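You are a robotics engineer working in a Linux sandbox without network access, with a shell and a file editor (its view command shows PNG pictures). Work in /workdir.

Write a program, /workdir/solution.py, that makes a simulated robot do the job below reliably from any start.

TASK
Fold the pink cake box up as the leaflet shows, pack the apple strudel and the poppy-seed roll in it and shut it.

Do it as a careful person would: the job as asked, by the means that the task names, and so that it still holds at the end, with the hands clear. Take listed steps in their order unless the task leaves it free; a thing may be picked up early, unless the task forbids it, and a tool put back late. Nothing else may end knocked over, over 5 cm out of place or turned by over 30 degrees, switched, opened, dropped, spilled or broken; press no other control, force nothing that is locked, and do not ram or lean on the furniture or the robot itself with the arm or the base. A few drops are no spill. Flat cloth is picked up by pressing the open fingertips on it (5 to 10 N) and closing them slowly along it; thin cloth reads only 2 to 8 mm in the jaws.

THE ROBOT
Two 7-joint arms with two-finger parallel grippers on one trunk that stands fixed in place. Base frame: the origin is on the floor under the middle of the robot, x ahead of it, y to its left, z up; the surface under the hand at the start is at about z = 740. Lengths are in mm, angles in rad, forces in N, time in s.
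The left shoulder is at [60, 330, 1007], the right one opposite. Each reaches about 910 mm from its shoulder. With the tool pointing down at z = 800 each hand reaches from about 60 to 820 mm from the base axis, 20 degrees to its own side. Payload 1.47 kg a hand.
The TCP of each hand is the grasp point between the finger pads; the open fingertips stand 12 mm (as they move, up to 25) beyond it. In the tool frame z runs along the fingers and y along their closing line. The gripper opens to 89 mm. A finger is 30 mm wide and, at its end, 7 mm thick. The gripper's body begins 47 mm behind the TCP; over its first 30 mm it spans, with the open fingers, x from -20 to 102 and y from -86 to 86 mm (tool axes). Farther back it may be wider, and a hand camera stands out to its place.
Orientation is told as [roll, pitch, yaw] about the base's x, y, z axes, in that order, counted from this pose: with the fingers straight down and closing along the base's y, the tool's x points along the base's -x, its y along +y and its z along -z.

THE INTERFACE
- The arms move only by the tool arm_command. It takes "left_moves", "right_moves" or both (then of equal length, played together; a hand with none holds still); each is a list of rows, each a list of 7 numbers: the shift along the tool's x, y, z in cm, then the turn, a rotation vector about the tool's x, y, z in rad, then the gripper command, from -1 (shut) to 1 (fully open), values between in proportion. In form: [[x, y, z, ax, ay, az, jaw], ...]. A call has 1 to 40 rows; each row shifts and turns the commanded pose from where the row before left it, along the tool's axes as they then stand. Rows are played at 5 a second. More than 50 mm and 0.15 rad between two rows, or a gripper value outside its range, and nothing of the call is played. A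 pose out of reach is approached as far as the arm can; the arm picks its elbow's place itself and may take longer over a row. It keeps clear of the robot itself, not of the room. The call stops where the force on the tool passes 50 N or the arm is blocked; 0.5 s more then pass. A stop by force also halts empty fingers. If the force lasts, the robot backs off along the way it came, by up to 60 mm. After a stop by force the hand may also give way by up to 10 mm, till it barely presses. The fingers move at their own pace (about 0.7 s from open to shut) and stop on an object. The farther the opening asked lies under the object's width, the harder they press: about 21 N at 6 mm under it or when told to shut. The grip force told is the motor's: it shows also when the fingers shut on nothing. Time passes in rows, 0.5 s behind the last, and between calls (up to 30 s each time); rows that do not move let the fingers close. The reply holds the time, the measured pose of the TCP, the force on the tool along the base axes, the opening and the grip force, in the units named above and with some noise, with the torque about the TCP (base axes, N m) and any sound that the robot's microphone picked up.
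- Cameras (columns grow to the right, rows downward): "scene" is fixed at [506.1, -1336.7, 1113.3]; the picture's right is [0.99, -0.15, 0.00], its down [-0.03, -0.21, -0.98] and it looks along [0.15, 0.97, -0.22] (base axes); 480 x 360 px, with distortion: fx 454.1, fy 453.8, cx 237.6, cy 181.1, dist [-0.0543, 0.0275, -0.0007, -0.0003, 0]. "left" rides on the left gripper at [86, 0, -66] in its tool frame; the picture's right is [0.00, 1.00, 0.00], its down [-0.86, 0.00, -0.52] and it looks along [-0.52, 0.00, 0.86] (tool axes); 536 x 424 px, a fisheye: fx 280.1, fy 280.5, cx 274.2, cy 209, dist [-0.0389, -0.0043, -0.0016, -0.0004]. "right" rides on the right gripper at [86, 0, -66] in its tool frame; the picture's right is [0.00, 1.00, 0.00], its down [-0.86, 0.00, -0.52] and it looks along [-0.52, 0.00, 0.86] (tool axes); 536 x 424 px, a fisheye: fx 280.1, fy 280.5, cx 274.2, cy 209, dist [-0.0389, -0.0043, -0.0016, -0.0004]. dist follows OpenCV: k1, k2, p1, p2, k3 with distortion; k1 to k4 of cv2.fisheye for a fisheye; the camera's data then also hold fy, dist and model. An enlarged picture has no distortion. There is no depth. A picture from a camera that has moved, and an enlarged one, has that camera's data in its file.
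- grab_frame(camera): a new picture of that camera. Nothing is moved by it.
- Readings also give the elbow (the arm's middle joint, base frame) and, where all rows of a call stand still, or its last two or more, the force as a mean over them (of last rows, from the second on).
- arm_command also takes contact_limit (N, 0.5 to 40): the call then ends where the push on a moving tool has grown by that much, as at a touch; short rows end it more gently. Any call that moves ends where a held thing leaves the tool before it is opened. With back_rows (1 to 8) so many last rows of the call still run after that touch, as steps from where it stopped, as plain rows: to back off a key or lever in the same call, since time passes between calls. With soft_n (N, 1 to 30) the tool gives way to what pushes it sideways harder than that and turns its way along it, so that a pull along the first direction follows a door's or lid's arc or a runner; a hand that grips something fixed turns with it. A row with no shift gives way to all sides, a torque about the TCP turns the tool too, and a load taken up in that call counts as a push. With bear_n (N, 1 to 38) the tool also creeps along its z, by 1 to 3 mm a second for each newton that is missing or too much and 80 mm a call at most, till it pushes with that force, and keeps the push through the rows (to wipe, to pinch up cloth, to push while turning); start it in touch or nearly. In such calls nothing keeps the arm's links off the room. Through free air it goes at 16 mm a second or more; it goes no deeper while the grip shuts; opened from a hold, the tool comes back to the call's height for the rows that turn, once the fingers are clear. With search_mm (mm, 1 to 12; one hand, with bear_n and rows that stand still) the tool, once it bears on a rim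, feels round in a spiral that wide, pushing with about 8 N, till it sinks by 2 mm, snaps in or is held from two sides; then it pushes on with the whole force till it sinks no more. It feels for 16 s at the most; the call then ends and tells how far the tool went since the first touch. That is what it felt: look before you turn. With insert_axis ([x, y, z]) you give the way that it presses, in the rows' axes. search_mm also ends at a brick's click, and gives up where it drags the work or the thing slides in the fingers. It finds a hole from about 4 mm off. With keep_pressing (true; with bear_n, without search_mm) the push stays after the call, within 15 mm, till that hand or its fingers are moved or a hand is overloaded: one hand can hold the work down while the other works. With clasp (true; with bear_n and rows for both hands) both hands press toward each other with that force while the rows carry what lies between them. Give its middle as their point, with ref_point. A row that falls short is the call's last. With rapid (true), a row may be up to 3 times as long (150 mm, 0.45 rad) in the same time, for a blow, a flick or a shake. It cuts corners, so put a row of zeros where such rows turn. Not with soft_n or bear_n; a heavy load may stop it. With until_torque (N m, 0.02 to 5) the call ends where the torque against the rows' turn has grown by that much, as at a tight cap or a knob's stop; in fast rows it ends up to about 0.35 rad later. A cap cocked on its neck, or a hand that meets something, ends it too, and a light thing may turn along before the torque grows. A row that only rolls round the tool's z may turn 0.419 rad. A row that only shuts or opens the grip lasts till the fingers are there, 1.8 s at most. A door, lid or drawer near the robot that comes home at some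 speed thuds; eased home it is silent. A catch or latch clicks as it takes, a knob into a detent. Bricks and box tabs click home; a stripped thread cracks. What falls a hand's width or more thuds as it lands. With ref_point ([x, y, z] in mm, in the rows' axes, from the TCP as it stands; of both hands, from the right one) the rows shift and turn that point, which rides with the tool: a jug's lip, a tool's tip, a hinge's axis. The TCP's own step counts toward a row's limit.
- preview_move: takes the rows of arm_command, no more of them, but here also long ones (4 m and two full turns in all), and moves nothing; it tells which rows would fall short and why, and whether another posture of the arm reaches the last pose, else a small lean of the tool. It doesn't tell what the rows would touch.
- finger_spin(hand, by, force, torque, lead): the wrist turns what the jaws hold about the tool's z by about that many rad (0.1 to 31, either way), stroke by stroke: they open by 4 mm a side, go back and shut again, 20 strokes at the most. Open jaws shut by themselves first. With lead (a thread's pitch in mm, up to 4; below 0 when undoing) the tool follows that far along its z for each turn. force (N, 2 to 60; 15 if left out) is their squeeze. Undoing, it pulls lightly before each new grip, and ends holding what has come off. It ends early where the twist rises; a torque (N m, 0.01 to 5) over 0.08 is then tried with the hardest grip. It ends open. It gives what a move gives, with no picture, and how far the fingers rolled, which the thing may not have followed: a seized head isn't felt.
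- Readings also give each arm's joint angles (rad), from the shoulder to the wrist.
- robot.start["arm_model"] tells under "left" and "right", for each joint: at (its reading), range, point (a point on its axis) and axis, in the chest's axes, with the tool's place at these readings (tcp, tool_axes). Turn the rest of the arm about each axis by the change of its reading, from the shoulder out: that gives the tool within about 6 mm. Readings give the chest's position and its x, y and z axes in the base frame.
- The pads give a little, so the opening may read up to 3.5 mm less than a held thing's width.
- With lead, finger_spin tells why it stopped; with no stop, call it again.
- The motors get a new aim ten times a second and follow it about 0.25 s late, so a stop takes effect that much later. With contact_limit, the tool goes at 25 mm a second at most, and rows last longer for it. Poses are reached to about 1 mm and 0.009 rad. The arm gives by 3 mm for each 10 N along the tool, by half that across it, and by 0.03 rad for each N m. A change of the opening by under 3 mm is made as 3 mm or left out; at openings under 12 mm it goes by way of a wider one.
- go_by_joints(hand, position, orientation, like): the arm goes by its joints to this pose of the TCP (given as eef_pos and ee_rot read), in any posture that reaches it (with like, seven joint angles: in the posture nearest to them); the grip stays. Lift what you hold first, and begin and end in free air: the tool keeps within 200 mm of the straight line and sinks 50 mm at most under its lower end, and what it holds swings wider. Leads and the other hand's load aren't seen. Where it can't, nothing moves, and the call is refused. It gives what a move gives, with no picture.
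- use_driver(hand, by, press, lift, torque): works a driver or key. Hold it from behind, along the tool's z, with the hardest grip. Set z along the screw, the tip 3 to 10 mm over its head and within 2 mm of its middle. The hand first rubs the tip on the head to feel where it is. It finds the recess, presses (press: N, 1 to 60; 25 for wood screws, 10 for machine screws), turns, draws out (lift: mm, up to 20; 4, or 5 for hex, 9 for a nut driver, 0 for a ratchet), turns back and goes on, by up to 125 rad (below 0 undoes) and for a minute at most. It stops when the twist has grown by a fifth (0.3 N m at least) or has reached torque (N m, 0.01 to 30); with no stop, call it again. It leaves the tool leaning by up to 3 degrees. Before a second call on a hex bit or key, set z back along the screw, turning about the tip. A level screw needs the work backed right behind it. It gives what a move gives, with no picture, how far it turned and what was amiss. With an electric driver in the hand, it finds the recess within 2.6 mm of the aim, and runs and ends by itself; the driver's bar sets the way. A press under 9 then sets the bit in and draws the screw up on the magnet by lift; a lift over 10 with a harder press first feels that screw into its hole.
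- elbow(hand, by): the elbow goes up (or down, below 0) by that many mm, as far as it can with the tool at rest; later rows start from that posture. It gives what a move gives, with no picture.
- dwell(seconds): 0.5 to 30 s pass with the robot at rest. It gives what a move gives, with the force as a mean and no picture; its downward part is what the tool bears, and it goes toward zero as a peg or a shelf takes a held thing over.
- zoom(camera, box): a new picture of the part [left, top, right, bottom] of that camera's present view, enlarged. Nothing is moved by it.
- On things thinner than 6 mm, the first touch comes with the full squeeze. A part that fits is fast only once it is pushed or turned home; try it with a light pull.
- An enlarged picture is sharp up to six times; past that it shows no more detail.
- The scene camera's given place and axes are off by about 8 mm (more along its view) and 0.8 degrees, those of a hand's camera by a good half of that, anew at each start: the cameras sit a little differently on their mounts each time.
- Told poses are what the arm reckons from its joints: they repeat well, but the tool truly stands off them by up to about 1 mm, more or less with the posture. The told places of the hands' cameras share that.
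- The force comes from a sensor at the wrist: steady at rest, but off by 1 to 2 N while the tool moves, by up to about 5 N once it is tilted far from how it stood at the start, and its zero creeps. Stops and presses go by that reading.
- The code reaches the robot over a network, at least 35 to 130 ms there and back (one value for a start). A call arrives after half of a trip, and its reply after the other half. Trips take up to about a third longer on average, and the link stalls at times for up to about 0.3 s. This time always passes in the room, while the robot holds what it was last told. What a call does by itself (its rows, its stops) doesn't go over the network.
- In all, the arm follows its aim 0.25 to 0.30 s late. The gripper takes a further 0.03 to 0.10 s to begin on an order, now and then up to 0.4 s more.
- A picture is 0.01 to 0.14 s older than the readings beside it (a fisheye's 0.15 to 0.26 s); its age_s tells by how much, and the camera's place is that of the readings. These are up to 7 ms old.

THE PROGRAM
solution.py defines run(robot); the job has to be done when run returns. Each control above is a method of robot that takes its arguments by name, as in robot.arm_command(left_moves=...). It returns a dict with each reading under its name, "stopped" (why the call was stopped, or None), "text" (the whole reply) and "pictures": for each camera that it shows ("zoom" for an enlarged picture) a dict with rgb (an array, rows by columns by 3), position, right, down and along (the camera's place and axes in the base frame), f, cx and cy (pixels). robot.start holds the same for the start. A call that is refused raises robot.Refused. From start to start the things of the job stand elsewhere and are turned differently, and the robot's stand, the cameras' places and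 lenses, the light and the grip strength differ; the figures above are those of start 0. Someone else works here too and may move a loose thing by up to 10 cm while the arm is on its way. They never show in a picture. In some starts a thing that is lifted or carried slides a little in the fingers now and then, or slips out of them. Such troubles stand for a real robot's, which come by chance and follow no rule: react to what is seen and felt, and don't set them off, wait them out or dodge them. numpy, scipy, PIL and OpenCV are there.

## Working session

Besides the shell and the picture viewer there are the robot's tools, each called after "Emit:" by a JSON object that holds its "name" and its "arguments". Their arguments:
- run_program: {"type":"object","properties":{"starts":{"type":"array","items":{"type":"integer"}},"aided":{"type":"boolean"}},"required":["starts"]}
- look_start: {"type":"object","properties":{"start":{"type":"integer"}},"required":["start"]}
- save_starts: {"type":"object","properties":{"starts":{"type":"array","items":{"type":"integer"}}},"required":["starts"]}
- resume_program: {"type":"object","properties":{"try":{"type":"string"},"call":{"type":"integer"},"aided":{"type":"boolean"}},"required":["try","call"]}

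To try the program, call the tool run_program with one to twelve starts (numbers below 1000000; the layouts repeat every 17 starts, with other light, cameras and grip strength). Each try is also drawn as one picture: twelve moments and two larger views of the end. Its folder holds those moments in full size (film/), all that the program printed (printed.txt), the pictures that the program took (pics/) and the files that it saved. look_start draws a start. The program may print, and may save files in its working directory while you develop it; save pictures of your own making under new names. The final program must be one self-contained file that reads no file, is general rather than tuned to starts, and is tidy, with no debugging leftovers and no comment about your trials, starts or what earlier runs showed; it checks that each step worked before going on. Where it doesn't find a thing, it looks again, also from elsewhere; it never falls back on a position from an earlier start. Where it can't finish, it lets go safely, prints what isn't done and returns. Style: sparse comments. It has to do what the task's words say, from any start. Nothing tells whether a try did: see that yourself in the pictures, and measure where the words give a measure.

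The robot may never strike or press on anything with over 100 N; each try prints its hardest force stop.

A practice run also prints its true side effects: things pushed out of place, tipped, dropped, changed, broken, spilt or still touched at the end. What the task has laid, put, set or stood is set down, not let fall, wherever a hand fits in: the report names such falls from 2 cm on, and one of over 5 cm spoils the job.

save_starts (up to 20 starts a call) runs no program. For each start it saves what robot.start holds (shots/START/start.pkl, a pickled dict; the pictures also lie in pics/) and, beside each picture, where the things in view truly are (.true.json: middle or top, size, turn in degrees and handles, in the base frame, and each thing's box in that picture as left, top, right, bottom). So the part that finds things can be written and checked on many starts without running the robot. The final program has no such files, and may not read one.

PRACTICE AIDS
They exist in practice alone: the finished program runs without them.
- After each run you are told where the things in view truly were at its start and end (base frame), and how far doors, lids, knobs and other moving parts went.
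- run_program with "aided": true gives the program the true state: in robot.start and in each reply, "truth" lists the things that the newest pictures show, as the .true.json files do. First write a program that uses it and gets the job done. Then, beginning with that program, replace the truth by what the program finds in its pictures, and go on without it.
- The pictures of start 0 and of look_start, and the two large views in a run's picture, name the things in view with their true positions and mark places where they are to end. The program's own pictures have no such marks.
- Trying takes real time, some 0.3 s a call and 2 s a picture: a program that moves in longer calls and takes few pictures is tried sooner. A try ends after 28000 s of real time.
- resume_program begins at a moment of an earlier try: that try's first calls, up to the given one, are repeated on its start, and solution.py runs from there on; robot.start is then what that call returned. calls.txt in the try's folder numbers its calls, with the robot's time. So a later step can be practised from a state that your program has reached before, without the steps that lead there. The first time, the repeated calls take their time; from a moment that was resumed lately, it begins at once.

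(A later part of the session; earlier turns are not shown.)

View /workdir/runs/107_start311/film.png

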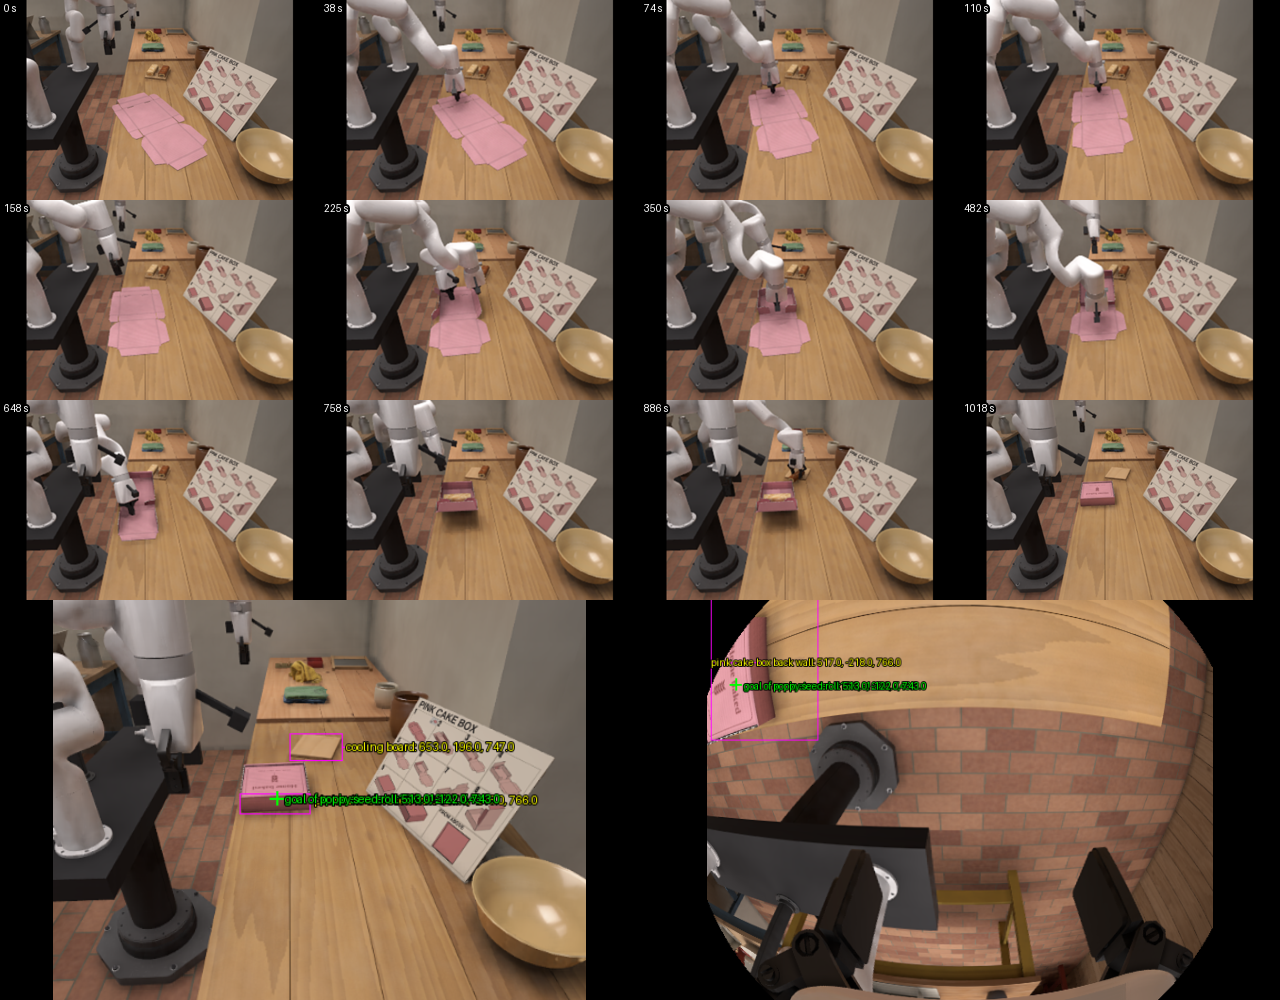

